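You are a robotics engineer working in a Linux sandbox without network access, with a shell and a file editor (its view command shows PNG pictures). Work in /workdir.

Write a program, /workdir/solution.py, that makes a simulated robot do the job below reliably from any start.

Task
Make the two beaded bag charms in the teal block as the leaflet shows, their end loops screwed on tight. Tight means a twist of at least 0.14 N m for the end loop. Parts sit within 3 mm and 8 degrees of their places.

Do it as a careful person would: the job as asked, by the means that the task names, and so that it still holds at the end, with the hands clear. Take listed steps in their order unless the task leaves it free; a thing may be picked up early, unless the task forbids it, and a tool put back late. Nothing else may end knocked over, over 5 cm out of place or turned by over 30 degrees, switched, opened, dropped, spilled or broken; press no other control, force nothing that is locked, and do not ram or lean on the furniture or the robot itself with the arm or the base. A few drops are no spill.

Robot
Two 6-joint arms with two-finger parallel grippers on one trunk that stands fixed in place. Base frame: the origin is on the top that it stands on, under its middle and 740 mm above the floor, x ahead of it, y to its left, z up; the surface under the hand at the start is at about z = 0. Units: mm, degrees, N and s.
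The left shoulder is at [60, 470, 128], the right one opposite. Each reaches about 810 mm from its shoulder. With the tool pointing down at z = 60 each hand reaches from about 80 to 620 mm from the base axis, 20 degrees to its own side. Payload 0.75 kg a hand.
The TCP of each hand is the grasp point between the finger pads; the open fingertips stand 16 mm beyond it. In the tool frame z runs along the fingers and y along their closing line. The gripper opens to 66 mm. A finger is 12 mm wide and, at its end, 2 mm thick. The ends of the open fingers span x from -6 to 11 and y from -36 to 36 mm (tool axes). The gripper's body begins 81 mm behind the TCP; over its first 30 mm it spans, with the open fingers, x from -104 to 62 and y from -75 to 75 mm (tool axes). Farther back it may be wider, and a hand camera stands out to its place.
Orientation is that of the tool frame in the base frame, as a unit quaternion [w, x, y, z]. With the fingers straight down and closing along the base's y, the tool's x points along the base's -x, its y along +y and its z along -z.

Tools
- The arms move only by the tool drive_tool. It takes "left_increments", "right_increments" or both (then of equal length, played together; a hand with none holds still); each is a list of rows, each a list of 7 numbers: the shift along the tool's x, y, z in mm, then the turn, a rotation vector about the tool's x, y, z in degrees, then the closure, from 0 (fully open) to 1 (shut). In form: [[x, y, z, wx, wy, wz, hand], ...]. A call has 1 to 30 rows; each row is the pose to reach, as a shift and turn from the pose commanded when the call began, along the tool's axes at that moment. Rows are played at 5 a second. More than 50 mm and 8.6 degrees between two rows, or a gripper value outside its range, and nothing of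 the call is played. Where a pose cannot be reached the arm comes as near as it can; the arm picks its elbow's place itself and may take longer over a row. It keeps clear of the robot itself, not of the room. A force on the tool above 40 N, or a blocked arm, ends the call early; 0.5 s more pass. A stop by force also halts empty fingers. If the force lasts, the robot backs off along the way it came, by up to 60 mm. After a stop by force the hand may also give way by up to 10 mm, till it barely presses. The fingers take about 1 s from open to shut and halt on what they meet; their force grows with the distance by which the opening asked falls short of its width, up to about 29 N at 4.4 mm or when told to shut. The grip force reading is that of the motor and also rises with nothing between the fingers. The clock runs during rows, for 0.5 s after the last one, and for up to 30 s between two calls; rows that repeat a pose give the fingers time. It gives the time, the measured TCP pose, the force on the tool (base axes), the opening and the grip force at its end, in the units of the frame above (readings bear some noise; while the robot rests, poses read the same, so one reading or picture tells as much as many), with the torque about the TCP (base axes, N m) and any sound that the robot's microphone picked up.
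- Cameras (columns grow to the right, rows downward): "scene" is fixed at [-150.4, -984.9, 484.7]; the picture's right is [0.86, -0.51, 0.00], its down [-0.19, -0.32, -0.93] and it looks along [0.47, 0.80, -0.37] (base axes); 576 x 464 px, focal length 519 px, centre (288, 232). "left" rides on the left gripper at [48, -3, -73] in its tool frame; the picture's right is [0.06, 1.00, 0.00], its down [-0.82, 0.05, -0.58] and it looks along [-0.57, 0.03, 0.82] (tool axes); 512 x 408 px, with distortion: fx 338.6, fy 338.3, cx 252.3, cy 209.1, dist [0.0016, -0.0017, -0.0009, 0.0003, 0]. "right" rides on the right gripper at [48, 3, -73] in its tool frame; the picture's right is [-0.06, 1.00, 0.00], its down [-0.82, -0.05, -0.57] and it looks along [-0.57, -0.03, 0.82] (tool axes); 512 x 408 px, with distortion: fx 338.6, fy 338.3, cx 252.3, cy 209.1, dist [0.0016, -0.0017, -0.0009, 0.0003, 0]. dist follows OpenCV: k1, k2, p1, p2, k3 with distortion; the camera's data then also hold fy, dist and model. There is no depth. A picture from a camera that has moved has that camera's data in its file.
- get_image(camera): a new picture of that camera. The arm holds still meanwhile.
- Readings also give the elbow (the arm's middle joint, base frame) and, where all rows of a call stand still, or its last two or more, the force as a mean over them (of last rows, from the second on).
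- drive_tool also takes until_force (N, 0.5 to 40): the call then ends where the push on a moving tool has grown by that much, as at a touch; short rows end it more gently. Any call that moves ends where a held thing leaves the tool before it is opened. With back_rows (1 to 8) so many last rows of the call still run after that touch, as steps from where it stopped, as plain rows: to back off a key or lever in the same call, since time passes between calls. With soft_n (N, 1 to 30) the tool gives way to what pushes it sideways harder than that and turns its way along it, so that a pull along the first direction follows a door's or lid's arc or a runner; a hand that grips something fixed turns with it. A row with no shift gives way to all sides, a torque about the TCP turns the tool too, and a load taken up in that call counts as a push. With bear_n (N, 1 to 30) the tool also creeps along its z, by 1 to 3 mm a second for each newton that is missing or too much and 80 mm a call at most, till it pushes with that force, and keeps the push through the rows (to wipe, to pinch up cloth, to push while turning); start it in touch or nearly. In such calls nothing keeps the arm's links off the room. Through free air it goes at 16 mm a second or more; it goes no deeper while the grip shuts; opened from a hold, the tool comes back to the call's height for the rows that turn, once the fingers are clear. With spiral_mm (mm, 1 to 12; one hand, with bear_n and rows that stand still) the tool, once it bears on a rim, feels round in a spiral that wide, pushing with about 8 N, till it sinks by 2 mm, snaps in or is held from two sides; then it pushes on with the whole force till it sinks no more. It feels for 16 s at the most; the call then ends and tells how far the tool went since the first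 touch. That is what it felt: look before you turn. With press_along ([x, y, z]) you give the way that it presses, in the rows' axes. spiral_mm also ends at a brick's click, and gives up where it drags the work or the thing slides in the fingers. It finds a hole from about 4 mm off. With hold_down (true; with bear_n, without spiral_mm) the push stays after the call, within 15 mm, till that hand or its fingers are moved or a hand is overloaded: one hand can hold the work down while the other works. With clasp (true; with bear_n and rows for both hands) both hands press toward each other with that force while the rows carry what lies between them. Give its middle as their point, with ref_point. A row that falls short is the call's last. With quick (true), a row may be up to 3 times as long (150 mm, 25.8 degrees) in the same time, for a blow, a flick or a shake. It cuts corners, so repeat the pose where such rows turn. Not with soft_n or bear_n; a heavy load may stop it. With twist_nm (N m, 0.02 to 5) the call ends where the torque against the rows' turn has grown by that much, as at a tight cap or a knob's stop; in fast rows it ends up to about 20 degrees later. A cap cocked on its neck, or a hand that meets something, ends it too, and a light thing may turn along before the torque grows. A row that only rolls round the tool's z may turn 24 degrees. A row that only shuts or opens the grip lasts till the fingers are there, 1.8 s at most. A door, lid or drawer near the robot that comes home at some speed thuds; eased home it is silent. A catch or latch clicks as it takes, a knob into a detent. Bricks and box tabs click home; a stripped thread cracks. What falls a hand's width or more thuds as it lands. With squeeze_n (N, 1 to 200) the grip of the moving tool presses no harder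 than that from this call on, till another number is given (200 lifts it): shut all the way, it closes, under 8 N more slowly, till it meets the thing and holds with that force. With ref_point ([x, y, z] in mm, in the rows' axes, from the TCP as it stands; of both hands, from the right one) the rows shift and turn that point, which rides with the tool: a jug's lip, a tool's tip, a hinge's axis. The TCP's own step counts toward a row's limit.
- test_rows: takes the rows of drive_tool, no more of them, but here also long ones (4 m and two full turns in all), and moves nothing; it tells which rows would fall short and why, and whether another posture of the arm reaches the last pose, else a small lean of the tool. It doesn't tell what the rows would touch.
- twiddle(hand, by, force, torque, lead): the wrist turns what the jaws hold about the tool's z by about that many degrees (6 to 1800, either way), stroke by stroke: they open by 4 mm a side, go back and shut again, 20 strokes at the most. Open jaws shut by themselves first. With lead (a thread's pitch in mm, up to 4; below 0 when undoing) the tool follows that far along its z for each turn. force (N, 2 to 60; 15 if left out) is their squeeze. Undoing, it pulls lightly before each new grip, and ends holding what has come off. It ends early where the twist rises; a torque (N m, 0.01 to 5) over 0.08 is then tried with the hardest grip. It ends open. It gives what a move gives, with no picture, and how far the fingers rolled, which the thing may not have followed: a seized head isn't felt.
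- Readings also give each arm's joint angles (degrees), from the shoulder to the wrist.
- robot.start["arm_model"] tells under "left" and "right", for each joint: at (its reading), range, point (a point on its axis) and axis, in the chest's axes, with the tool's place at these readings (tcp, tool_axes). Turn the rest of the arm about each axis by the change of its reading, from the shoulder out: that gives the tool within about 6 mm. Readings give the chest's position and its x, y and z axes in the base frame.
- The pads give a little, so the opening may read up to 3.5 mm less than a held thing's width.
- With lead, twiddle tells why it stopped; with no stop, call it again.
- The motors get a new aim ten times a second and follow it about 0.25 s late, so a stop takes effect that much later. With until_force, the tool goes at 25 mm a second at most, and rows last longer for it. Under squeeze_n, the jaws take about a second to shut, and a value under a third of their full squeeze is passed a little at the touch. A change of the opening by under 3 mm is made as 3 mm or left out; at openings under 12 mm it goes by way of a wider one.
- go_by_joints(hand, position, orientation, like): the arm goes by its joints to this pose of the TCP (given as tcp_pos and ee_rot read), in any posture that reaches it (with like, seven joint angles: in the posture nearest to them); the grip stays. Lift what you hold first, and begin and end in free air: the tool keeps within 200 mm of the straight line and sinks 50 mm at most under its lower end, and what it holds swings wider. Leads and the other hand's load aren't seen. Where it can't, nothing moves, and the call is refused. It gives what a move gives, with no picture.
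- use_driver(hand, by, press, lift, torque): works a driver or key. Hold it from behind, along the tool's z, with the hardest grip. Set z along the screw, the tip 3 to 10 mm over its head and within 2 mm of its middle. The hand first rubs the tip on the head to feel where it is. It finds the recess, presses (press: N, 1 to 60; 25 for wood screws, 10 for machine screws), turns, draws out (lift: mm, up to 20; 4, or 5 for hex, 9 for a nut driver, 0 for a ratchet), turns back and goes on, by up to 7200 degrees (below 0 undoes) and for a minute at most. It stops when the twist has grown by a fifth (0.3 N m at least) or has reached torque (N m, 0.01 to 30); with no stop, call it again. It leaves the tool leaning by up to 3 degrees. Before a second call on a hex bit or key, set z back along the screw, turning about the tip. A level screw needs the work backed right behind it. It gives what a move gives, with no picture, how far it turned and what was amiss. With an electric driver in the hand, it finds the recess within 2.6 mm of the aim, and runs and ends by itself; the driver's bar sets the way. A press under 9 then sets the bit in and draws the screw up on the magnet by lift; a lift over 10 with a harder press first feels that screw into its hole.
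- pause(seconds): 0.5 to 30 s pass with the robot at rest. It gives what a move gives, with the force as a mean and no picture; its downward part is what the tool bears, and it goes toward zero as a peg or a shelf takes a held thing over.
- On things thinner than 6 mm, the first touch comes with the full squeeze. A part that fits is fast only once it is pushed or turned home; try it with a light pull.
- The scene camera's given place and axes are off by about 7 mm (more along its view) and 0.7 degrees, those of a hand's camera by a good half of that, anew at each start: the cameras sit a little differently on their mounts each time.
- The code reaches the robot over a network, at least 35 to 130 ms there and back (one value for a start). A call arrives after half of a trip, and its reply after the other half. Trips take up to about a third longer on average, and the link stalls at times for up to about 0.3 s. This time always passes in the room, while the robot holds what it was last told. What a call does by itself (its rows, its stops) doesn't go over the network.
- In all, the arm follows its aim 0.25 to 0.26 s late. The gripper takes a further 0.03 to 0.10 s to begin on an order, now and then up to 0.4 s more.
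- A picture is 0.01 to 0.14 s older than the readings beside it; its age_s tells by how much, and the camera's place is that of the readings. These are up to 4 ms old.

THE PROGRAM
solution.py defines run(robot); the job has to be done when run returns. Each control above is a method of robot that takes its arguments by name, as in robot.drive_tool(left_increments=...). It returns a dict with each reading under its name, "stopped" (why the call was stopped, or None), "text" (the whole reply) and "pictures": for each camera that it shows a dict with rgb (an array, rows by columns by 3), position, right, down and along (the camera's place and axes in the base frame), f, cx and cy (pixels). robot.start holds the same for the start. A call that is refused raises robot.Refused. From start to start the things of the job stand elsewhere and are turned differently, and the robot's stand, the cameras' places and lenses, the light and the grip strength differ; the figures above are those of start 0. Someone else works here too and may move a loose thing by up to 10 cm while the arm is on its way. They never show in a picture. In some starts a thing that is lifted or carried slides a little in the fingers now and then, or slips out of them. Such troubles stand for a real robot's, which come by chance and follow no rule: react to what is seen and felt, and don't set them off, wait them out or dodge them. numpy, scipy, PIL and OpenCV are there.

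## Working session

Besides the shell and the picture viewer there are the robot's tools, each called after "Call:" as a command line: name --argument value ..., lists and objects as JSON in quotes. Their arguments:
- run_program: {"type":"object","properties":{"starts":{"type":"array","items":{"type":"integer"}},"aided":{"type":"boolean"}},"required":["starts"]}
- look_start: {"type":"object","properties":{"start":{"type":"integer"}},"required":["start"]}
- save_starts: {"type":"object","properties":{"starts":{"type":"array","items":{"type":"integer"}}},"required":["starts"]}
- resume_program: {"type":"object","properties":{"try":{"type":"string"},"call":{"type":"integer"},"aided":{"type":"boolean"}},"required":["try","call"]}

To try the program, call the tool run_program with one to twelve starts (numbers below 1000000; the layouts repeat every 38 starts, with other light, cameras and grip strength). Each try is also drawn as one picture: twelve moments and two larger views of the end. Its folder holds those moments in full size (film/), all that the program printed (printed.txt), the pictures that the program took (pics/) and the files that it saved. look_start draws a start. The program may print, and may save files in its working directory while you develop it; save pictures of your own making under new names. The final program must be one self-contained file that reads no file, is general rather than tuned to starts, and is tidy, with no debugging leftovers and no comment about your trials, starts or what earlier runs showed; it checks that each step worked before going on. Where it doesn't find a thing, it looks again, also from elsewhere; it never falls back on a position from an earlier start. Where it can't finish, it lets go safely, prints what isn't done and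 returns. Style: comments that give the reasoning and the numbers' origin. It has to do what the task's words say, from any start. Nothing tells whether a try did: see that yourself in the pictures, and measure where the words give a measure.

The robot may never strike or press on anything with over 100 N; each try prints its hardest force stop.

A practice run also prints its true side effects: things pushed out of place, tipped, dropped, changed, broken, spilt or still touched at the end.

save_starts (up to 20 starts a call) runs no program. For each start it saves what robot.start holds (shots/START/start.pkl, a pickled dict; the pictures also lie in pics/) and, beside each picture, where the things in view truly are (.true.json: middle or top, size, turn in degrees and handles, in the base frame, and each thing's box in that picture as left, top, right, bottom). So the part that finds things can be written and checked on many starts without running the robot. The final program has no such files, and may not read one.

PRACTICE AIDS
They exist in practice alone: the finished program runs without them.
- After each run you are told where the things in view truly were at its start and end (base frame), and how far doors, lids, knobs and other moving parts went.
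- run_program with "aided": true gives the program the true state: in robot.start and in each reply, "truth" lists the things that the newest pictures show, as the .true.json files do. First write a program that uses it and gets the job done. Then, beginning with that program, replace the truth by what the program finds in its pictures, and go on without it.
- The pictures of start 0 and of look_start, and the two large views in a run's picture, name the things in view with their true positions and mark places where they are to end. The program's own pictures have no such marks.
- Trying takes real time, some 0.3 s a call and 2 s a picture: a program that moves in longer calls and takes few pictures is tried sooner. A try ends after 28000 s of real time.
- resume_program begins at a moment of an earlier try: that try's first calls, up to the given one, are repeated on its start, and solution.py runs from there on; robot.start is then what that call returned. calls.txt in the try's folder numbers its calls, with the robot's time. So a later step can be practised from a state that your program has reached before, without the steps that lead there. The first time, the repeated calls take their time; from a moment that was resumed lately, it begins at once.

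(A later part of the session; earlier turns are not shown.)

Call:
run_program --starts '[0,2]' --aided true

```text
start 0: the program ran to its end; ended at 271 s after 57 calls; force stops 0; side effects: none; picture: runs/016_start0/film.png
truly, at the start (base frame, mm): charm bar middle [219.0, 107.0, 49.0], turned -88.0 degrees; round bead middle [173.0, -36.0, 9.0], turned -100.0 degrees; long bead middle [278.0, 166.0, 10.0], turned -123.0 degrees; flat bead middle [361.0, -310.0, 5.0], turned -46.0 degrees; faceted bead middle [369.0, -97.0, 8.0], turned -19.0 degrees; charm bar middle [392.0, -177.0, 49.0], turned -47.0 degrees; faceted bead middle [277.0, -346.0, 8.0], turned 76.0 degrees; flat bead middle [164.0, 125.0, 5.0], turned -96.0 degrees; round bead middle [223.0, 203.0, 9.0], turned -134.0 degrees; long bead middle [85.0, -139.0, 10.0], turned -104.0 degrees; end loop middle [340.0, -186.0, 8.0], turned -139.0 degrees; end loop middle [242.0, -265.0, 8.0], turned -22.0 degrees; leaflet middle [543.0, -41.0, 133.0], turned -95.0 degrees; bead pattern card middle [490.0, -496.0, 133.0], turned -66.0 degrees; round stone middle [270.0, 505.0, 8.0], turned -90.0 degrees
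truly, at the end (base frame, mm): charm bar middle [219.0, 107.0, 49.0], turned -88.0 degrees; round bead middle [173.0, -36.0, 9.0], turned -100.0 degrees; flat bead middle [96.0, -314.0, 5.0], turned 107.0 degrees; long bead middle [278.0, 166.0, 10.0], turned -123.0 degrees; flat bead middle [361.0, -310.0, 5.0], turned -46.0 degrees; faceted bead middle [369.0, -97.0, 8.0], turned -19.0 degrees; charm bar middle [392.0, -177.0, 49.0], turned -47.0 degrees; faceted bead middle [277.0, -346.0, 8.0], turned 76.0 degrees; round bead middle [223.0, 203.0, 9.0], turned -134.0 degrees; flat bead middle [178.0, -278.0, 5.0], turned -102.0 degrees; long bead middle [85.0, -139.0, 10.0], turned -104.0 degrees; end loop middle [340.0, -186.0, 8.0], turned -139.0 degrees; end loop middle [242.0, -265.0, 8.0], turned -22.0 degrees; bead pattern card middle [490.0, -496.0, 133.0], turned -66.0 degrees
FAILED GiveUp('the bar could not be put in its place')
troubles: ['45 78 TROUBLE no way to move the bar', '47 110 TROUBLE no way to move the bar', '49 143 TROUBLE no way to move the bar', '51 175 TROUBLE no way to move the bar', '53 207 TROUBLE no way to move the bar', '55 239 TROUBLE no way to move the bar']

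start 2: the program ran to its end; ended at 275 s after 57 calls; force stops 0; side effects: none; picture: runs/016_start2/film.png
truly, at the start (base frame, mm): charm bar middle [380.0, 0.0, 49.0], turned -91.0 degrees; round bead middle [177.0, -35.0, 9.0], turned 167.0 degrees; flat bead middle [420.0, -83.0, 5.0], turned 148.0 degrees; long bead middle [438.0, 106.0, 10.0], turned 86.0 degrees; flat bead middle [215.0, -194.0, 5.0], turned 137.0 degrees; faceted bead middle [375.0, 131.0, 8.0], turned -124.0 degrees; charm bar middle [409.0, -148.0, 49.0], turned -119.0 degrees; faceted bead middle [208.0, -244.0, 8.0], turned -40.0 degrees; flat bead middle [439.0, 189.0, 5.0], turned -99.0 degrees; round bead middle [78.0, 91.0, 9.0], turned 174.0 degrees; flat bead middle [438.0, -36.0, 5.0], turned -82.0 degrees; long bead middle [227.0, -105.0, 10.0], turned 76.0 degrees; end loop middle [371.0, 210.0, 8.0], turned 119.0 degrees; end loop middle [157.0, -219.0, 8.0], turned 177.0 degrees; leaflet middle [600.0, 9.0, 133.0], turned -93.0 degrees; bead pattern card middle [577.0, -367.0, 133.0], turned -96.0 degrees
truly, at the end (base frame, mm): charm bar middle [380.0, 0.0, 49.0], turned -91.0 degrees; round bead middle [177.0, -35.0, 9.0], turned 167.0 degrees; flat bead middle [420.0, -83.0, 5.0], turned 148.0 degrees; long bead middle [438.0, 106.0, 10.0], turned 86.0 degrees; flat bead middle [215.0, -194.0, 5.0], turned 137.0 degrees; faceted bead middle [375.0, 131.0, 8.0], turned -124.0 degrees; charm bar middle [409.0, -148.0, 49.0], turned -119.0 degrees; faceted bead middle [208.0, -244.0, 8.0], turned -40.0 degrees; round bead middle [78.0, 91.0, 9.0], turned 174.0 degrees; flat bead middle [438.0, -36.0, 5.0], turned -82.0 degrees;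 long bead middle [227.0, -105.0, 10.0], turned 76.0 degrees; end loop middle [371.0, 210.0, 8.0], turned 119.0 degrees; end loop middle [157.0, -219.0, 8.0], turned 177.0 degrees; bead pattern card middle [577.0, -367.0, 133.0], turned -96.0 degrees; leaflet middle [600.0, 9.0, 133.0], turned -93.0 degrees; handbag mirror middle [177.0, -765.0, 37.0], turned -90.0 degrees
FAILED GiveUp('the bar could not be put in its place')
troubles: ['45 82 TROUBLE no way to move the bar', '47 114 TROUBLE no way to move the bar', '49 146 TROUBLE no way to move the bar', '51 179 TROUBLE no way to move the bar', '53 211 TROUBLE no way to move the bar', '55 243 TROUBLE no way to move the bar']
```

```bash
cd /workdir && ls && cat build.sh && wc -l src/*.py dev.py && ls runs | tail -20
```

```text
__pycache__
a1.py
a10.py
a11.py
a12.py
a13.py
a2.py
a3.py
a4.py
a5.py
a6.py
a7.py
a8.py
a9.py
ana.py
b1.py
b10.py
b2.py
b3.py
b4.py
b5.py
b6.py
b7.py
b8.py
b9.py
build.sh
common.py
dev.py
e1.py
e10.py
e2.py
e3.py
e4.py
e5.py
e6.py
e7.py
e8.py
e9.py
lib0.py
mont.py
off.py
pics
runs
shots
solution.py
src
start0
tmp
#!/bin/bash
cat src/*.py "$@" > solution.py && python3 -m py_compile solution.py
  109 src/a_base.py
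  205 src/b_view.py
  232 src/c_arm.py
  227 src/d_parts.py
   49 src/e_room.py
  144 src/f_find.py
  202 src/g_cell.py
  440 src/h_job.py
   29 dev.py
 1637 total
002_start1
004_start0
005_start0
006_start0
007_start0
008_start0
009_start0
010_start0
011_start0
012_start0
013_start0
014_start0
015_start0
015_start1
015_start2
015_start3
015_start4
015_start5
016_start0
016_start2
```

```bash
cd /workdir && cat src/a_base.py src/b_view.py
```

```text
import itertools

import cv2
import numpy as np
from scipy import ndimage
from scipy.optimize import least_squares

# ---------------------------------------------------------------- geometry

X, Y, Z = np.eye(3)


def turn(vector):
    """Rotation matrix of a rotation vector in degrees."""
    return cv2.Rodrigues(np.radians(np.asarray(vector, float)))[0]


def turn_of(R):
    """Rotation vector in degrees of a rotation matrix (exact for tiny turns too)."""
    skew = np.array([R[2, 1] - R[1, 2], R[0, 2] - R[2, 0], R[1, 0] - R[0, 1]]) / 2
    sin, cos = np.linalg.norm(skew), (np.trace(R) - 1) / 2
    if cos < -0.9:
        return np.degrees(cv2.Rodrigues(R)[0].ravel())
    return np.degrees(skew * (np.arctan2(sin, cos) / sin if sin > 1e-9 else 1))


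def unit(v):
    return v / np.maximum(np.linalg.norm(v, axis=-1, keepdims=True), 1e-9)


def norm(v):
    return float(np.linalg.norm(v))


def wrap(angle, period=360):
    return (angle + period / 2) % period - period / 2


def bearing(v):
    return float(np.degrees(np.arctan2(v[1], v[0])))


def heading(angle):
    return turn(Z * angle)[:, 0]


def at_height(p, z):
    return np.array([p[0], p[1], z], float)


def facing(yaw, lean=0.0):
    """Tool axes with the fingers down and the hand camera looking toward `yaw`.

    A positive lean swings the fingertips toward `yaw`, which lowers the camera.
    """
    return turn(Z * yaw) @ turn(-Y * lean) @ np.diag([-1.0, 1.0, -1.0])


# -------------------------------------------------------------- kinematics

# Link lengths and joint ranges are those of robot.start["arm_model"], turned
# back to zero angles. The left arm reads its three roll joints mirrored.
SHOULDER = {"left": np.array([60.0, 470, 128]), "right": np.array([60.0, -470, 128])}
MIRROR = {"left": np.array([-1, 1, 1, -1, 1, -1]), "right": np.ones(6)}
AXES = np.array([Z, Y, Y, Z, Y, Z])
LINKS = np.array([[0, 0, 0], [0, 0, 0], [59.55, 0, 300], [0, 0, 0], [0, 0, 300], [0, 0, 0]])
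HAND_LENGTH = 199.8
# Kept inside the true ranges, and clear of the stretched elbow and the straight
# wrist, where small steps of the tool need large steps of the joints.
LOWEST = np.array([-170, -95, 24, -150, 14, -168])
HIGHEST = np.array([170, 66, 168, 150, 122, 168])


def forward(side, q):
    """TCP place, tool axes, and the joints' places and axes for the angles q."""
    p, R, places, axes = SHOULDER[side], np.eye(3), [], []
    for link, axis, angle in zip(LINKS, AXES, q):
        p = p + R @ link
        places.append(p)
        axes.append(R @ axis)
        R = R @ turn(axis * angle)
    return p + R[:, 2] * HAND_LENGTH, R, np.array(places), np.array(axes)


def jacobian(side, q):
    """Shift (mm) and turn (degrees) of the TCP for a degree of each joint."""
    p, _, places, axes = forward(side, q)
    return np.vstack([np.radians(np.cross(axes, p - places)).T, axes.T])


def inverse(side, p, R):
    """Joint angles with the elbow up; a pose too far away gives the stretched arm."""
    wrist = p - R[:, 2] * HAND_LENGTH - SHOULDER[side]
    upper, fore, far = norm(LINKS[2]), norm(LINKS[4]), norm(wrist)
    slope = np.arctan2(norm(wrist[:2]), wrist[2])

    def corner(a, b):
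        return np.arccos(np.clip((a * a + far * far - b * b) / (2 * a * far), -1, 1))

    shoulder = np.degrees(slope - corner(upper, fore) - np.arctan2(LINKS[2][0], LINKS[2][2]))
    forearm = np.degrees(slope + corner(fore, upper))
    W = (turn(Z * bearing(wrist)) @ turn(Y * forearm)).T @ R
    return np.array([bearing(wrist), shoulder, forearm - shoulder, bearing(W[:2, 2]),
                     np.degrees(np.arccos(np.clip(W[2, 2], -1, 1))), bearing([-W[2, 0], W[2, 1]])])


def slack(q):
    """Degrees that the joints have left to their nearest limit; below 0 out of reach."""
    return float(min(np.min(q - LOWEST), np.min(HIGHEST - q)))


# ---------------------------------------------------------------- pictures

def sample(image, points):
    points = np.asarray(points, np.float32)
    flat = points.reshape(-1, points.shape[-2], 2)
    values = cv2.remap(image, flat[..., 0], flat[..., 1], cv2.INTER_LINEAR, borderMode=cv2.BORDER_REPLICATE)
    return values.reshape(points.shape[:-1] + image.shape[2:])


class View:
    """An undistorted picture, with the place and axes of the camera that took it."""

    def __init__(self, picture, q=None):
        self.focal = np.array([picture["f"], picture.get("fy", picture["f"])])
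        self.centre = np.array([picture["cx"], picture["cy"]])
        K = np.diag([*self.focal, 1.0])
        K[:2, 2] = self.centre
        self.size = np.array(picture["rgb"].shape[1::-1])
        maps = cv2.initUndistortRectifyMap(K, np.array(picture.get("dist", np.zeros(5))), None, K,
                                           tuple(self.size), cv2.CV_32FC2)[0]
        self.rgb = cv2.GaussianBlur(sample(picture["rgb"].astype(np.float32), maps), (0, 0), 0.6)
        self.place = np.array(picture["position"], float)
        u, _, vt = np.linalg.svd(np.column_stack([picture[k] for k in ("right", "down", "along")]))
        self.axes = u @ vt
        self.q, self.sighting = q, None

    def project(self, points, pose=None):
        place, axes = pose or (self.place, self.axes)
        local = (np.asarray(points, float) - place) @ axes
        return self.centre + self.focal * local[..., :2] / np.maximum(local[..., 2:], 1.0)

    def ray(self, pixels):
        flat = (np.asarray(pixels, float) - self.centre) / self.focal
        return np.concatenate([flat, np.ones_like(flat[..., :1])], -1) @ self.axes.T

    def on_level(self, pixels, z):
        """Where the pixels' rays meet the level plane at height z."""
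        ray = self.ray(pixels)
        return self.place + ray * (z - self.place[2]) / np.minimum(ray[..., 2:], -0.02)

    def scale(self, point):
        """Pixels per millimetre at a point."""
        return self.focal[0] / max((point - self.place) @ self.axes[:, 2], 1.0)

    def mask_fingers(self):
        free = np.pad(np.ones(self.size[::-1] - 2, np.uint8), 1)
        for side in (1, -1):
            corners = self.project((FINGER + Y * self.width / 2) * [1, side, 1], self.arm.mount)
            cv2.fillConvexPoly(free, cv2.convexHull(corners.astype(np.int32)), 0)
        self.room = cv2.distanceTransform(free, cv2.DIST_L2, 3)

    def shows(self, pixels, margin=3):
        """Which pixels lie this far inside the picture and off the fingers."""
        columns, rows = np.moveaxis(np.clip(np.round(pixels), 0, self.size - 1).astype(int), -1, 0)
        return self.room[rows, columns] >= margin

    def moved(self, x):
        """The camera's pose after a shift x[:3] and a turn x[3:] in its own axes."""
        return self.place + self.axes @ x[:3], self.axes @ turn(x[3:6])

    def profiles(self, pixels, normals, offsets):
        """Colours along each normal, averaged a little along the edge."""
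        along = normals[:, ::-1] * [1, -1]
        return np.mean([sample(self.rgb, (pixels + k * along)[:, None] + offsets[:, None] * normals[:, None])
                        for k in (-1.2, 0, 1.2)], axis=0)


def peak(score, offsets):
    """Place (between the samples) and height of each row's greatest score."""
    rows, i = np.arange(len(score)), np.clip(score.argmax(1), 1, score.shape[1] - 2)
    before, top, after = score[rows, i - 1], score[rows, i], score[rows, i + 1]
    shift = np.clip(0.5 * (before - after) / np.minimum(before - 2 * top + after, -1e-6), -1, 1)
    inner = (top >= before) & (top >= after)
    return offsets[i] + shift * (offsets[1] - offsets[0]), np.where(inner, top, 0)


def robust_fit(residuals, x, prior, noise, rounds=4):
    """Gauss-Newton fit that discounts outliers; prior(x) is in units of its own spread.

    Gives the parameters and the information that the residuals alone hold on them.
    """
    steps = np.eye(len(x)) * 1e-3
    for _ in range(rounds):
        r, s = residuals(x) / noise, prior(x)
        J = np.column_stack([residuals(x + d) / noise - r for d in steps]) * 1e3
        S = np.column_stack([prior(x + d) - s for d in steps]) * 1e3
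        weighted = J.T / (1 + (r / 2) ** 2)
        x = x - np.linalg.solve(weighted @ J + S.T @ S, weighted @ r + S.T @ s)
    return x, weighted @ J


# --------------------------------------------------------------- the block

# Measured from many hand-camera views, with the beads' known places as the scale.
BLOCK_HALF = np.array([35.0, 75.0])
BLOCK_TOP = 24.0
SOCKET_HALF = 10.5
SOCKET_Y = {"left": 42.0, "right": -42.0}


def rectangle(centre, half, spacing):
    """Points round a level rectangle at the block's top, and their outward normals."""
    points, normals = [], []
    for axis, sign in itertools.product((0, 1), (1, -1)):
        length = half[1 - axis] - 2
        for t in np.linspace(-length, length, int(2 * length / spacing) + 1):
            normal = np.eye(3)[axis] * sign
            points.append(at_height(centre, BLOCK_TOP) + normal * half[axis] + np.eye(3)[1 - axis] * t)
            normals.append(normal)
    return np.array(points), np.array(normals)


def tealness(rgb):
    return np.clip(((rgb[..., 1] + rgb[..., 2]) / 2 - rgb[..., 0]) / (rgb[..., 1] + 8) / 0.15, 0, 1)


def rough_block(view):
    """Middle and yaw of the teal patch that has the block's size, or None."""
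    r, g, b = np.moveaxis(view.rgb, -1, 0)
    teal = (tealness(view.rgb) > 0.6) & (np.abs(g - b) < 0.3 * g) & (g > 35)
    labels, count = ndimage.label(ndimage.binary_opening(teal, iterations=2))
    for i in np.argsort(-np.bincount(labels.ravel())[1:])[:3] + 1:
        patch = labels == i
        patch &= g > 0.6 * np.median(g[patch])          # the top without the darker sides
        pixels = np.argwhere(patch)[:, ::-1]
        middle, size, angle = cv2.minAreaRect(view.on_level(pixels, BLOCK_TOP)[:, :2].astype(np.float32))
        if view.shows(pixels, 6).all() and np.all(np.abs(np.sort(size) / (2 * BLOCK_HALF) - 1) < 0.22):
            return np.array([*middle, wrap(angle + (90 if size[0] > size[1] else 0), 180)])
    return None


def block_points(block, local):
    return np.asarray(local, float) @ turn(Z * block[2]).T + at_height(block, 0)


def fit_block(view, block, empty, reaches, slack):
    """Move the view's camera until the block's top edges match the picture.

    `empty` names the sockets without a bar, `reaches` are the search widths in
    pixels, and `slack` tells how far the camera may be off (mm, degrees). Gives
    the information on the camera's pose, or None if too few edges agree.
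    """
    outlines = [rectangle((0, 0), BLOCK_HALF, 3.0)]
    for name in empty:
        points, normals = rectangle((0, SOCKET_Y[name]), (SOCKET_HALF, SOCKET_HALF), 2.0)
        outlines.append((points, -normals))
    points = block_points(block, np.vstack([o[0] for o in outlines]))
    outward = np.vstack([o[1] for o in outlines]) @ turn(Z * block[2]).T

    def prior(x):
        return x / np.repeat(slack, 3)

    x = np.zeros(6)
    for reach in reaches:
        pose = view.moved(x)
        pixels = view.project(points, pose)
        normals = unit(view.project(points + np.cross(outward, Z), pose) - pixels)[:, ::-1] * [1, -1]
        normals *= np.sign(np.sum((view.project(points + outward, pose) - pixels) * normals, 1))[:, None]
        offsets = np.arange(-reach - 2.5, reach + 2.6, 0.5)
        colours = view.profiles(pixels, normals, offsets)
        # Leaving the teal top, green and blue drop: onto the wood, a side, or into a socket.
        drop = (colours[:, 3:-7] - colours[:, 7:-3]) @ [-0.3, 0.4, 1.0]
        shift, strength = peak(drop * tealness(colours[:, :-10]), offsets[5:-5])
        good = (strength > 6) & view.shows(pixels)
        if good.sum() < 25:
            return None
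        edges = (pixels + shift[:, None] * normals)[good]

        def residuals(x):
            return np.sum((view.project(points[good], view.moved(x)) - edges) * normals[good], 1)

        x, information = robust_fit(residuals, x, prior, max(0.3, reach / 8))
    agree = np.sum(np.abs(residuals(x)) < 0.8)
    fit_block.share = agree / view.shows(pixels).sum(), agree / good.sum()
    if agree < 40 or agree < 0.75 * view.shows(pixels).sum():
        return None
    view.place, view.axes = view.moved(x)
    return information


# ----------------------------------------------------------- the fingertips

# The end of a finger's pad runs from x = -1.6 to 8.9 mm at z = 16 mm (tool axes):
# both fingers' corners triangulated, and averaged over many camera mountings.
TIP_Z, TIP_NEAR, TIP_FAR = 16.0, 8.9, -1.6
PAD_X = (TIP_NEAR + TIP_FAR) / 2
# Corners of a finger and its carriage, with y counted from the pad.
FINGER = np.array([[TIP_FAR, 0, TIP_Z], [TIP_NEAR, 0, TIP_Z], [TIP_NEAR, 2, TIP_Z], [24, 24, -45],
                   [-12, 1, -60], [20, 60, -48], [-12, 60, -60]])


def see_fingertips(views):
    """Innermost column and top row of each open finger, from views with changing backgrounds."""
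    grey = np.percentile([v.rgb.max(2) for v in views], 75, axis=0).astype(np.float32)
    fine, found = 4, []
    for columns, inward in ((slice(80, 200), 1), (slice(320, 440), -1)):
        window = cv2.resize(grey[90:215, columns], None, fx=fine, fy=fine)
        dark = window < np.mean(np.percentile(window, [4, 60]))
        labels = ndimage.label(ndimage.binary_opening(dark))[0]
        rows, cols = np.nonzero(labels == np.bincount(labels[labels > 0]).argmax())
        inner = cols.max() + 1 if inward > 0 else cols.min()
        found += [columns.start + inner / fine - 0.5, 90 + rows.min() / fine - 0.5]
    return np.array(found)
```

```bash
cd /workdir && cat src/c_arm.py src/d_parts.py src/e_room.py
```

```text
# ---------------------------------------------------------------- the arms

OPENING = 66.0
# Where weight and friction leave each joint, in degrees from its command, after it
# turned up (first row) or down (second row). Measured at 440 mm from the shoulder;
# each arm goes on refining its own copy.
LAG = np.array([[-0.12, 0.18, -0.05, -0.22, -0.28, -0.25], [0.18, 1.55, 1.1, 0.28, 0.34, 0.28]])


def from_quaternion(quaternion):
    w, vector = quaternion[0], np.array(quaternion[1:], float)
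    return turn(unit(vector) * 2 * np.degrees(np.arctan2(norm(vector), w)))


def to_quaternion(R):
    vector = turn_of(R)
    half = np.radians(norm(vector)) / 2
    return [float(v) for v in (np.cos(half), *(unit(vector) * np.sin(half)))]


class Trouble(Exception):
    """A step went wrong in a way that another try may mend."""


class Link:
    """The robot, with its newest readings."""

    def __init__(self, robot):
        self.robot, self.readings = robot, robot.start

    def call(self, name, **arguments):
        reply = getattr(self.robot, name)(**arguments)
        if "left_tcp_pos" in reply:
            self.readings = reply
        return reply


class Arm:
    """One arm in true coordinates: its readings plus the calibrated joint offsets."""

    def __init__(self, link, side):
        self.link, self.side = link, side
        self.closure = 0.0
        self.held = None                            # the part in the fingers, in tool axes
        self.lag = LAG.copy()
        self.aim = self.read_pose()                 # the commanded pose, in the readings' terms
        self.lens = View(link.robot.start["pictures"][side])
        p, R = self.aim
        self.given_mount = R.T @ (self.lens.place - p), R.T @ self.lens.axes
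        self.correct(np.zeros(12))
        self.open_width, self.fingertips = self.read("width"), None
        self.lens.arm, self.lens.width = self, self.open_width
        self.lens.mask_fingers()

    def correct(self, errors):
        self.errors, self.offsets = errors, errors[:6]
        self.mount = self.given_mount[0] + errors[6:9], self.given_mount[1] @ turn(errors[9:])

    def read(self, name):
        return self.link.readings[f"{self.side}_{name}"]

    def read_pose(self):
        return np.array(self.read("tcp_pos"), float), from_quaternion(self.read("ee_rot"))

    def joints(self):
        """The read joint angles; the read pose gives them more finely than their own readings."""
        q = np.delete(self.read("joint angles"), 2) * MIRROR[self.side]
        p, R = self.read_pose()
        for _ in range(2):
            now, axes = forward(self.side, q)[:2]
            weights = np.repeat([1, 2.0], 3)
            J = jacobian(self.side, q) * weights[:, None]
            q = q + np.linalg.solve(J.T @ J + 0.5 * np.eye(6), J.T @ (np.r_[p - now, turn_of(R @ axes.T)] * weights))
        return q

    def pose(self):
        return forward(self.side, self.joints() + self.offsets)[:2]

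    def solve(self, p, R):
        """The joint readings at which the tool truly has this pose."""
        return inverse(self.side, p, R) - self.offsets

    def look(self):
        view = View(self.link.call("get_image", camera=self.side)["pictures"][self.side], self.joints())
        view.arm, view.width = self, self.read("width")
        self.locate(view)
        view.mask_fingers()
        return view

    def locate(self, view):
        view.tool = p, R = forward(self.side, view.q + self.offsets)[:2]
        view.place, view.axes = p + R @ self.mount[0], R @ self.mount[1]

    def play(self, path, hold=1, **options):
        """Command a list of joint vectors, one a row."""
        poses = [forward(self.side, q)[:2] for q in path]
        poses += poses[-1:] * hold
        while poses:
            p, R = self.aim
            rows = []
            for place, axes in poses[:30]:
                rotation = turn_of(R.T @ axes)
                if rows and norm(rotation) > 150:       # a rotation vector flips at half a turn
                    break
                rows.append([*map(float, R.T @ (place - p)), *map(float, rotation), self.closure])
            reply = self.link.call("drive_tool", **{f"{self.side}_increments": rows}, **options)
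            self.aim, poses = poses[len(rows) - 1], poses[len(rows):]
            if reply["stopped"]:
                self.anchor()
                raise Trouble(reply["stopped"])

    def aimed(self):
        return inverse(self.side, *self.aim)

    def load(self, q):
        """The shoulder's lag grows with the reach, like the torque that it bears."""
        return np.array([1, norm(forward(self.side, q)[2][4, :2] - SHOULDER[self.side][:2]) / 440, 1, 1, 1, 1])

    def follow(self, path, free=False, **options):
        """Take the joints along a path, each commanded past its goal by its lag.

        A move through free air also tells how large the lags now are.
        """
        commands, before, run = [], self.joints(), np.zeros(6)
        for q in path:
            change = q - before
            run = np.where(run * change < 0, 0, run) + change       # the turn since the last reversal
            down = np.clip(0.5 - 6 * run, 0, 1)
            commands.append(q - self.load(q) * (self.lag[0] + down * (self.lag[1] - self.lag[0])))
            before = q
        self.play(commands, **options)
        if free:
            surprise = np.clip((self.joints() - path[-1]) / self.load(path[-1]), -0.4, 0.4)
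            self.lag += 0.35 * surprise * np.array([run > 1, run < -1])

    def glide(self, goal, **options):
        """Go to the joint vector `goal`, all joints in proportion."""
        start = self.joints()
        probes = [forward(self.side, q)[:2] for q in np.linspace(start, goal, 13)]
        rows = 12 * max(max(norm(b[0] - a[0]) / 32, norm(turn_of(a[1].T @ b[1])) / 7.2)
                        for a, b in zip(probes, probes[1:]))
        self.follow(np.linspace(start, goal, int(rows) + 2)[1:], free=True, **options)

    def line(self, p, R, step=25.0, **options):
        """Go straight to a true pose, by `step` mm a row."""
        start, axes = self.pose()
        swing = turn_of(R @ axes.T)
        rows = int(max(norm(p - start) / step, norm(swing) / 6)) + 1
        self.follow([self.solve(start + t * (p - start), turn(t * swing) @ axes)
                     for t in np.arange(1, rows + 1) / rows], **options)

    def set_opening(self, width, **options):
        self.closure = float(np.clip(1 - width / OPENING, 0, 1))
        self.play([self.aimed()], **options)

    def anchor(self):
        """Make the commanded pose known again: rows are relative, a move by joints is absolute."""
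        q = self.joints()
        self.aim = p, R = forward(self.side, q - self.load(q) * self.lag.mean(0))[:2]
        try:
            self.link.call("go_by_joints", hand=self.side, position=p.tolist(), orientation=to_quaternion(R),
                           like=self.read("joint angles"))
        except self.link.robot.Refused:
            self.aim = self.read_pose()

    def settle(self, p, within=0.3, tries=5):
        """Take out the sideways error with the two wrist joints, which stick the least."""
        extra = np.zeros(6)
        for _ in range(tries):
            q = self.joints()
            error = (p - self.pose()[0])[:2]
            if norm(error) < within:
                break
            step = np.zeros(6)
            step[3:5] = np.linalg.solve(jacobian(self.side, q + self.offsets)[:2, 3:5], error)
            self.follow([q + step + extra * (extra * step > 0)], hold=0)
            extra[3:5] += 0.5 * (q + step - self.joints())[3:5]      # a joint that stuck gets more next time
        return norm((p - self.pose()[0])[:2])


# ------------------------------------------------------------- calibration

# Spreads of an arm's joint offsets, its camera's shift and its camera's turn, from the task's figures.
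ARM_SPREAD = np.array([1.5, 1.5, 1.5, 3, 3, 3, 3.5, 3.5, 3.5, 0.4, 0.4, 0.4])
# A picture is trusted no more than the readings tell the camera's pose: 0.4 mm and 0.12 degrees.
POSE_NOISE = np.repeat([0.4, 0.12], 3)


def sight_block(view, block, reaches, empty=("left", "right")):
    """Note in the view where its camera stood relative to the block, and how surely."""
    information = fit_block(view, block, empty, reaches, (15, 5))
    if information is not None:
        back = turn(-Z * block[2])
        weight = np.linalg.inv(np.linalg.inv(information + 1e-4 * np.eye(6)) + np.diag(POSE_NOISE ** 2))
        view.sighting = back @ (view.place - at_height(block, 0)), back @ view.axes, np.linalg.cholesky(weight).T
    view.arm.locate(view)


def calibrate(arms, views, block, marks=()):
    """Joint offsets and camera mounts of both arms, and the block's place, all at once.

    The block's sightings give each camera's true poses, the fingertips tie the
    camera to its fingers, and each mark (a height, and a list of views and
    pixels) is a part on the table that all of those rays have to meet.
    """
    def residuals(x):
        own = x[3:].reshape(len(arms), -1)
        found = [(own / ARM_SPREAD).ravel()]
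        for arm, errors in zip(arms, own):
            arm.correct(errors)
            corners = [[tip, side * arm.open_width / 2, TIP_Z] for side in (-1, 1) for tip in (TIP_FAR, TIP_NEAR)]
            found.append((arm.lens.project(corners, arm.mount)[range(4), [0, 1, 0, 1]] - arm.fingertips) / 0.4)
        for view in views:
            view.arm.locate(view)
            if view.sighting:
                place, axes = block_points(x[:3], view.sighting[0]), turn(Z * x[2]) @ view.sighting[1]
                found.append(view.sighting[2] @ np.r_[axes.T @ (view.place - place), turn_of(axes.T @ view.axes)])
        for height, rays in marks:
            points = np.array([view.on_level(pixel, height) for view, pixel in rays])
            meeting = np.average(points, axis=0, weights=[view.scale(points[0]) ** 2 for view, _ in rays])
            found += [(view.project(meeting) - pixel) / 0.9 for view, pixel in rays]
        return np.concatenate(found)

    fit = least_squares(residuals, np.r_[block, np.ravel([arm.errors for arm in arms])],
                        loss="soft_l1", f_scale=2, xtol=1e-4, max_nfev=25)
    residuals(fit.x)
    for view in views + [arm.lens for arm in arms]:
        view.mask_fingers()
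    calibrate.fit = fit
    return fit.x[:3]


# --------------------------------------------------------------- the parts

def revolve(profile, count=48):
    """Points on a solid of revolution, from (radius, height) pairs."""
    angles = np.linspace(0, 2 * np.pi, count, endpoint=False)
    return np.array([[r * np.cos(a), r * np.sin(a), z] for r, z in profile for a in angles])


def balls(centres, radius):
    """Obstacles are rows of balls: x, y, z and radius."""
    centres = np.reshape(centres, (-1, 3))
    return np.column_stack([centres, np.broadcast_to(radius, len(centres))])


def ring_of(count):
    angles = np.linspace(0, 2 * np.pi, count, endpoint=False)
    return np.column_stack([np.cos(angles), np.sin(angles), 0 * angles])


def rim(solid, eye, count):
    """Outline of a convex solid seen from `eye`: points on it and outward directions."""
    sight = unit(solid.mean(0) - eye)
    across = unit(np.cross(sight, np.eye(3)[np.argmin(np.abs(sight))]))
    plane = np.array([across, np.cross(sight, across)])
    depth = (solid - eye) @ sight
    flat = (solid - eye) @ plane.T / depth[:, None]
    hull = cv2.convexHull((1000 * flat).astype(np.float32), returnPoints=False).ravel()
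    hull = np.append(hull, hull[0])
    run = np.r_[0, np.cumsum(np.linalg.norm(np.diff(flat[hull], axis=0), axis=1))]

    def along(values, shift):
        at = (np.arange(count) + shift) / count * run[-1] % run[-1]
        return np.column_stack([np.interp(at, run, column) for column in values[hull].T])

    outward = unit(along(flat, 0.4) - along(flat, -0.4))[:, ::-1] * [1, -1]
    return along(solid, 0), outward @ plane


def behind(points, eye, centres, radius):
    """Which points are hidden from `eye` by balls about the centres."""
    rays = unit(points - eye)
    along = rays @ (centres - eye).T
    aside = np.sum((centres - eye) ** 2, 1) - along ** 2
    return np.any((aside < radius ** 2) & (along < np.linalg.norm(points - eye, axis=1)[:, None] - 1), axis=1)


class Bead:
    """A bead; its own z runs along the hole, from its middle."""
    HOLE = 3.4
    period, grip_yaws, grip = 1, range(0, 360, 15), np.array([PAD_X, 0, 11.5])

    def __init__(self, profile):
        self.width, self.height = 2 * max(r for r, _ in profile), 2 * max(z for _, z in profile)
        self.solid = revolve(profile + [(r, -z) for r, z in profile])
        self.balls = balls([0, 0, 0], 11)

    def edges(self, eye):
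        points, outward = rim(self.solid, eye, 48)
        if abs(eye[2]) < 0.35 * norm(eye):
            return points, outward
        hole = ring_of(12)
        return np.vstack([points, hole * self.HOLE + Z * np.sign(eye[2]) * self.height / 2]), np.vstack([outward, -hole])


class Bar:
    """A charm bar; its own z runs up the rod, from the middle of the square foot."""
    width, height = 20.0, 18.0
    ROD, TIP = 2.0, 90.0
    # The fingers take the upper half of the foot, so that the lower half can enter the socket.
    period, grip_yaws, grip = 90, range(0, 360, 90), np.array([PAD_X, 0, 16.5])
    balls = np.vstack([balls([0, 0, 0], 14), balls(np.linspace(Z * 16, Z * 88, 10), 3)])
    solid = np.array(list(itertools.product((-10, 10), (-10, 10), (-9, 9))), float)
    end = revolve([(ROD, TIP - 6), (ROD, TIP - 1), (ROD - 0.7, TIP)], 24)

    def rod_edges(self, eye, lowest):
        side = unit(np.cross(Z, eye))
        heights = np.arange(self.TIP - 7, lowest, -6.0)
        outward = np.repeat([side, -side], len(heights), axis=0)
        end, end_outward = rim(self.end, eye, 16)
        top = end[:, 2] > self.TIP - 4
        return (np.vstack([outward * self.ROD + np.tile(heights, 2)[:, None] * Z, end[top]]),
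                np.vstack([outward, end_outward[top]]))

    def edges(self, eye):
        half, points, outward = np.array([10, 10, 9.0]), [], []
        for a, b in itertools.combinations(range(3), 2):
            for sa, sb in itertools.product((1, -1), repeat=2):
                if sa * eye[a] > half[a] or sb * eye[b] > half[b]:
                    corner = np.eye(3)[a] * sa + np.eye(3)[b] * sb
                    direction = np.eye(3)[3 - a - b]
                    normal = unit(np.cross(direction, corner * half - eye))
                    for t in np.linspace(-0.75, 0.75, 6):
                        points.append((corner + t * direction) * half)
                        outward.append(normal * np.sign(normal @ corner))
        rod, rod_outward = self.rod_edges(eye, 13)
        return np.vstack([points, rod]), np.vstack([outward, rod_outward])


class Rod(Bar):
    """The end of a bar that stands above any beads."""

    def edges(self, eye):
        return self.rod_edges(eye, self.TIP - 26)


class Loop:
    """An end loop; its own z runs from the middle of the barrel to the ring, which lies in x-z."""
    width, height = 16.0, 12.0
    # The barrel sits firmest 22.5 degrees off the ring's plane, and near the axis that the wrist rolls about.
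    period, grip_yaws, grip = 180, (22.5, -22.5, 157.5, -157.5), np.array([1.2, 0, 11.5])
    balls = balls([[0, 0, 0], [0, 0, 16.5]], 10)
    RING_Z, RING, WIRE = 16.5, 7.5, 2.0
    solid = revolve([(7.6, -6), (8, -5.5), (8, 6), (4, 9)])
    circle = ring_of(32)[:, [0, 2, 1]]

    def edges(self, eye):
        points, outward = rim(self.solid, eye, 36)
        # The crease between the barrel and its cone shows on the side toward the eye.
        crease = ring_of(24)
        crease = crease[(crease @ eye > 12) & ((crease * 8 + Z * 6 - eye) @ Z < 0)]
        points = np.vstack([points, crease * 8 + Z * 6])
        outward = np.vstack([outward, unit(np.cross(np.cross(Z, crease), crease * 8 + Z * 6 - eye))])
        wire = Z * self.RING_Z + self.circle * self.RING
        normal = unit(np.cross(np.cross(Y, self.circle), wire - eye))
        free = wire[:, 2] > 11
        points = np.vstack([points, (wire + normal * self.WIRE)[free], (wire - normal * self.WIRE)[free]])
        outward = np.vstack([outward, normal[free], -normal[free]])
        shown = ~(behind(points, eye, wire, self.WIRE - 0.15) | behind(points, eye, np.array([[0, 0, 0.0]]), 7.0))
        return points[shown], outward[shown]


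# Half profiles (radius, height above the middle), measured in close pictures.
ROUND = Bead([(np.sqrt(121 - z * z), z) for z in (0, 2, 4, 6, 7.6, 9)])
FLAT = Bead([(10.5, 0), (10.3, 2), (9.6, 3.5), (8.4, 4.5)])
LONG = Bead([(8.5, 0), (8.3, 4), (7.7, 7.5), (6.6, 10)])
FACETED = Bead([(10.8, 0), (10.8, 2), (6.2, 7.5)])
BAR, LOOP = Bar(), Loop()
SHAPES = {"red": ROUND, "blue": ROUND, "gold": FLAT, "black": FLAT, "white": LONG, "yellow": LONG,
          "pink": FACETED, "green": FACETED, "bar": BAR, "loop": LOOP, "rod": Rod()}


# Their colours as the hand cameras show them: medians over many views and lights.
COLOURS = {"red": (190, 35, 35), "blue": (44, 76, 172), "gold": (195, 152, 70), "black": (50, 46, 42),
           "white": (185, 170, 152), "yellow": (185, 145, 25), "pink": (225, 110, 152), "green": (45, 140, 80),
           "bar": (150, 142, 132), "loop": (155, 148, 138)}
PALE = ("white", "bar", "loop")


def lying(yaw, tilt=90):
    """Axes of a part whose own z is tipped toward `yaw`, with its own x level."""
    return turn(Z * (yaw + 90)) @ turn(X * tilt)


class Part:
    """A thing of some kind, with the place and axes of its shape."""

    def __init__(self, kind, place, axes):
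        self.kind, self.shape = kind, SHAPES[kind]
        self.place, self.axes = np.array(place, float), axes

    @classmethod
    def resting(cls, kind, spot, axes, floor=0.0):
        return cls(kind, at_height(spot, floor - np.min(SHAPES[kind].solid @ axes[2])), axes)

    def carried(self, p, R):
        """A part that is given in the axes of a tool with this pose, in the base frame."""
        return Part(self.kind, p + R @ self.place, R @ self.axes)

    def relative(self, p, R):
        return Part(self.kind, R.T @ (self.place - p), R.T @ self.axes)

    def tilt(self):
        """Degrees from upright; a bead is the same either way up."""
        up = abs(self.axes[2, 2]) if isinstance(self.shape, Bead) else self.axes[2, 2]
        return float(np.degrees(np.arccos(np.clip(up, -1, 1))))

    def balls(self):
        return balls(self.place + self.shape.balls[:, :3] @ self.axes.T, self.shape.balls[:, 3])

    def edges(self, view):
        points, outward = self.shape.edges((view.place - self.place) @ self.axes)
        return points @ self.axes.T, outward @ self.axes.T

    def off_colour(self, view):
        """How far the part's colour in the view is from its kind's.

        Glare may whiten all but a quarter of a part; a pale one has to be pale nearly all over.
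        """
        outline = rim(self.shape.solid, (view.place - self.place) @ self.axes, 16)[0] @ self.axes.T
        pixels = view.project(self.place + outline * np.array([0.55, 0.7, 0.82])[:, None, None])
        ratios = np.log((sample(view.rgb, pixels)[view.shows(pixels)] + 15) / (np.array(COLOURS[self.kind]) + 15))
        if not len(ratios):
            return 0.0
        brightness = ratios.mean(1, keepdims=True)
        return np.percentile(np.linalg.norm(ratios - 0.8 * brightness, axis=1), 65 if self.kind in PALE else 25)

    def fit(self, view, reaches, spread, frame=np.eye(3)):
        """Move the part until its edges lie on the picture's.

        `spread` tells how far it may shift (mm) and turn (degrees) along the axes
        of `frame`. Gives the share of the edges that found their match.
        """
        place, axes, x = self.place, self.axes, np.zeros(6)
        for reach in reaches:
            self.place, self.axes = place + frame @ x[:3], turn(frame @ x[3:]) @ axes
            points, outward = self.edges(view)
            pixels = view.project(self.place + points)
            normals = unit(view.project(self.place + points + 0.2 * outward) - pixels)
            seen = view.shows(pixels, 1)
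            offsets = np.arange(-reach - 1.5, reach + 1.6, 0.5)
            colours = view.profiles(pixels, normals, offsets)
            step = np.linalg.norm(colours[:, 4:] - colours[:, :-4], axis=2) / (colours[:, 2:-2].mean(2) + 40)
            shift, strength = peak(step * np.exp(-0.25 * (offsets[2:-2] / reach) ** 2), offsets[2:-2])
            good = seen & (strength > 0.06)
            if good.sum() < 8:
                return 0.0
            edges, own = (pixels + shift[:, None] * normals)[good], points[good] @ self.axes

            def residuals(x):
                moved = place + frame @ x[:3] + own @ (turn(frame @ x[3:]) @ axes).T
                return np.sum((view.project(moved) - edges) * normals[good], 1)

            x, _ = robust_fit(residuals, x, lambda x: x / np.array(spread), max(0.5, reach / 5), rounds=3)
        self.place, self.axes = place + frame @ x[:3], turn(frame @ x[3:]) @ axes
        return float(np.sum(np.abs(residuals(x)) < 1.0) / max(seen.sum(), 0.5 * len(seen)))


# ------------------------------------------------------------ keeping clear

# Boxes round the hand (low and high corners, tool axes), traced in scene pictures:
# the fingers' rail, the camera, the housing opposite it, and the motor with the wrist.
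BODY = np.array([[[-36, -75, -100], [26, 75, -75]], [[38, -16, -96], [63, 16, -69]],
                 [[-108, -23, -137], [-60, 23, -92]], [[-60, -32, -230], [40, 32, -96]]], float)
# The same for a finger, slice by slice, and its carriage; y counts from the pad.
SLICES = np.array([[[-5, 0, 6], [12, 6, 16]], [[-7, 0, -9], [16, 12, 6]], [[-12, 0, -27], [21, 18, -9]],
                   [[-20, 0, -45], [27, 26, -27]], [[-30, 0, -75], [30, 42, -45]]], float)
CORNERS = np.array([corner for box in BODY for corner in itertools.product(*box.T)])
FOREARM_RADIUS = 35.0


def gaps(obstacles, points):
    """Distance from each point to the nearest obstacle."""
    return np.array([np.min(np.linalg.norm(obstacles[:, :3] - p, axis=1) - obstacles[:, 3]) for p in points])


def robot_balls():
    """The trunk with its pole, which leans back, and each arm's plate and turret."""
    found = [balls([[0, 0, 10], [0, 0, 50]], 58), balls(np.linspace([0, 0, 90], [-110, 0, 450], 12), 36)]
    for shoulder in SHOULDER.values():
        found.append(balls(at_height(shoulder, 5) + ring_of(24) * 88, 18))
        found.append(balls([at_height(shoulder, z) for z in (30, 60, 100)], [76, 76, 66]))
    return np.vstack(found)


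def block_balls(block):
    """The block and the screwed-down tab at each of its ends."""
    body = [[x, y, 13] for x in (-24, 0, 24) for y in np.linspace(-64, 64, 13)]
    tabs = [[0, y, -3] for y in (-88, 88)]
    return np.vstack([balls(block_points(block, body), 13), balls(block_points(block, tabs), 14)])


def clearance(side, q, width, obstacles):
    """Least gap in mm between the obstacles or the table and the hand or forearm."""
    p, R, places, _ = forward(side, q)
    finger = SLICES + Y * width / 2
    boxes = np.concatenate([BODY, finger, finger * [1, -1, 1]])
    local = (obstacles[:, :3] - p) @ R
    near = np.linalg.norm(local + Z * 100, axis=1) < obstacles[:, 3] + 200
    outside = np.abs(local[near, None] - boxes.mean(1)) - np.ptp(boxes, axis=1) / 2
    hand = np.linalg.norm(np.maximum(outside, 0), axis=2) + np.minimum(outside.max(2), 0) - obstacles[near, 3:]
    elbow, forearm = places[2], places[4] - places[2]
    share = np.clip((obstacles[:, :3] - elbow) @ forearm / (forearm @ forearm), 0, 1)
    arm = np.linalg.norm(obstacles[:, :3] - elbow - share[:, None] * forearm, axis=1) - obstacles[:, 3]
    return min(hand.min(initial=99), arm.min() - FOREARM_RADIUS, p[2] + (CORNERS @ R[2]).min())
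```

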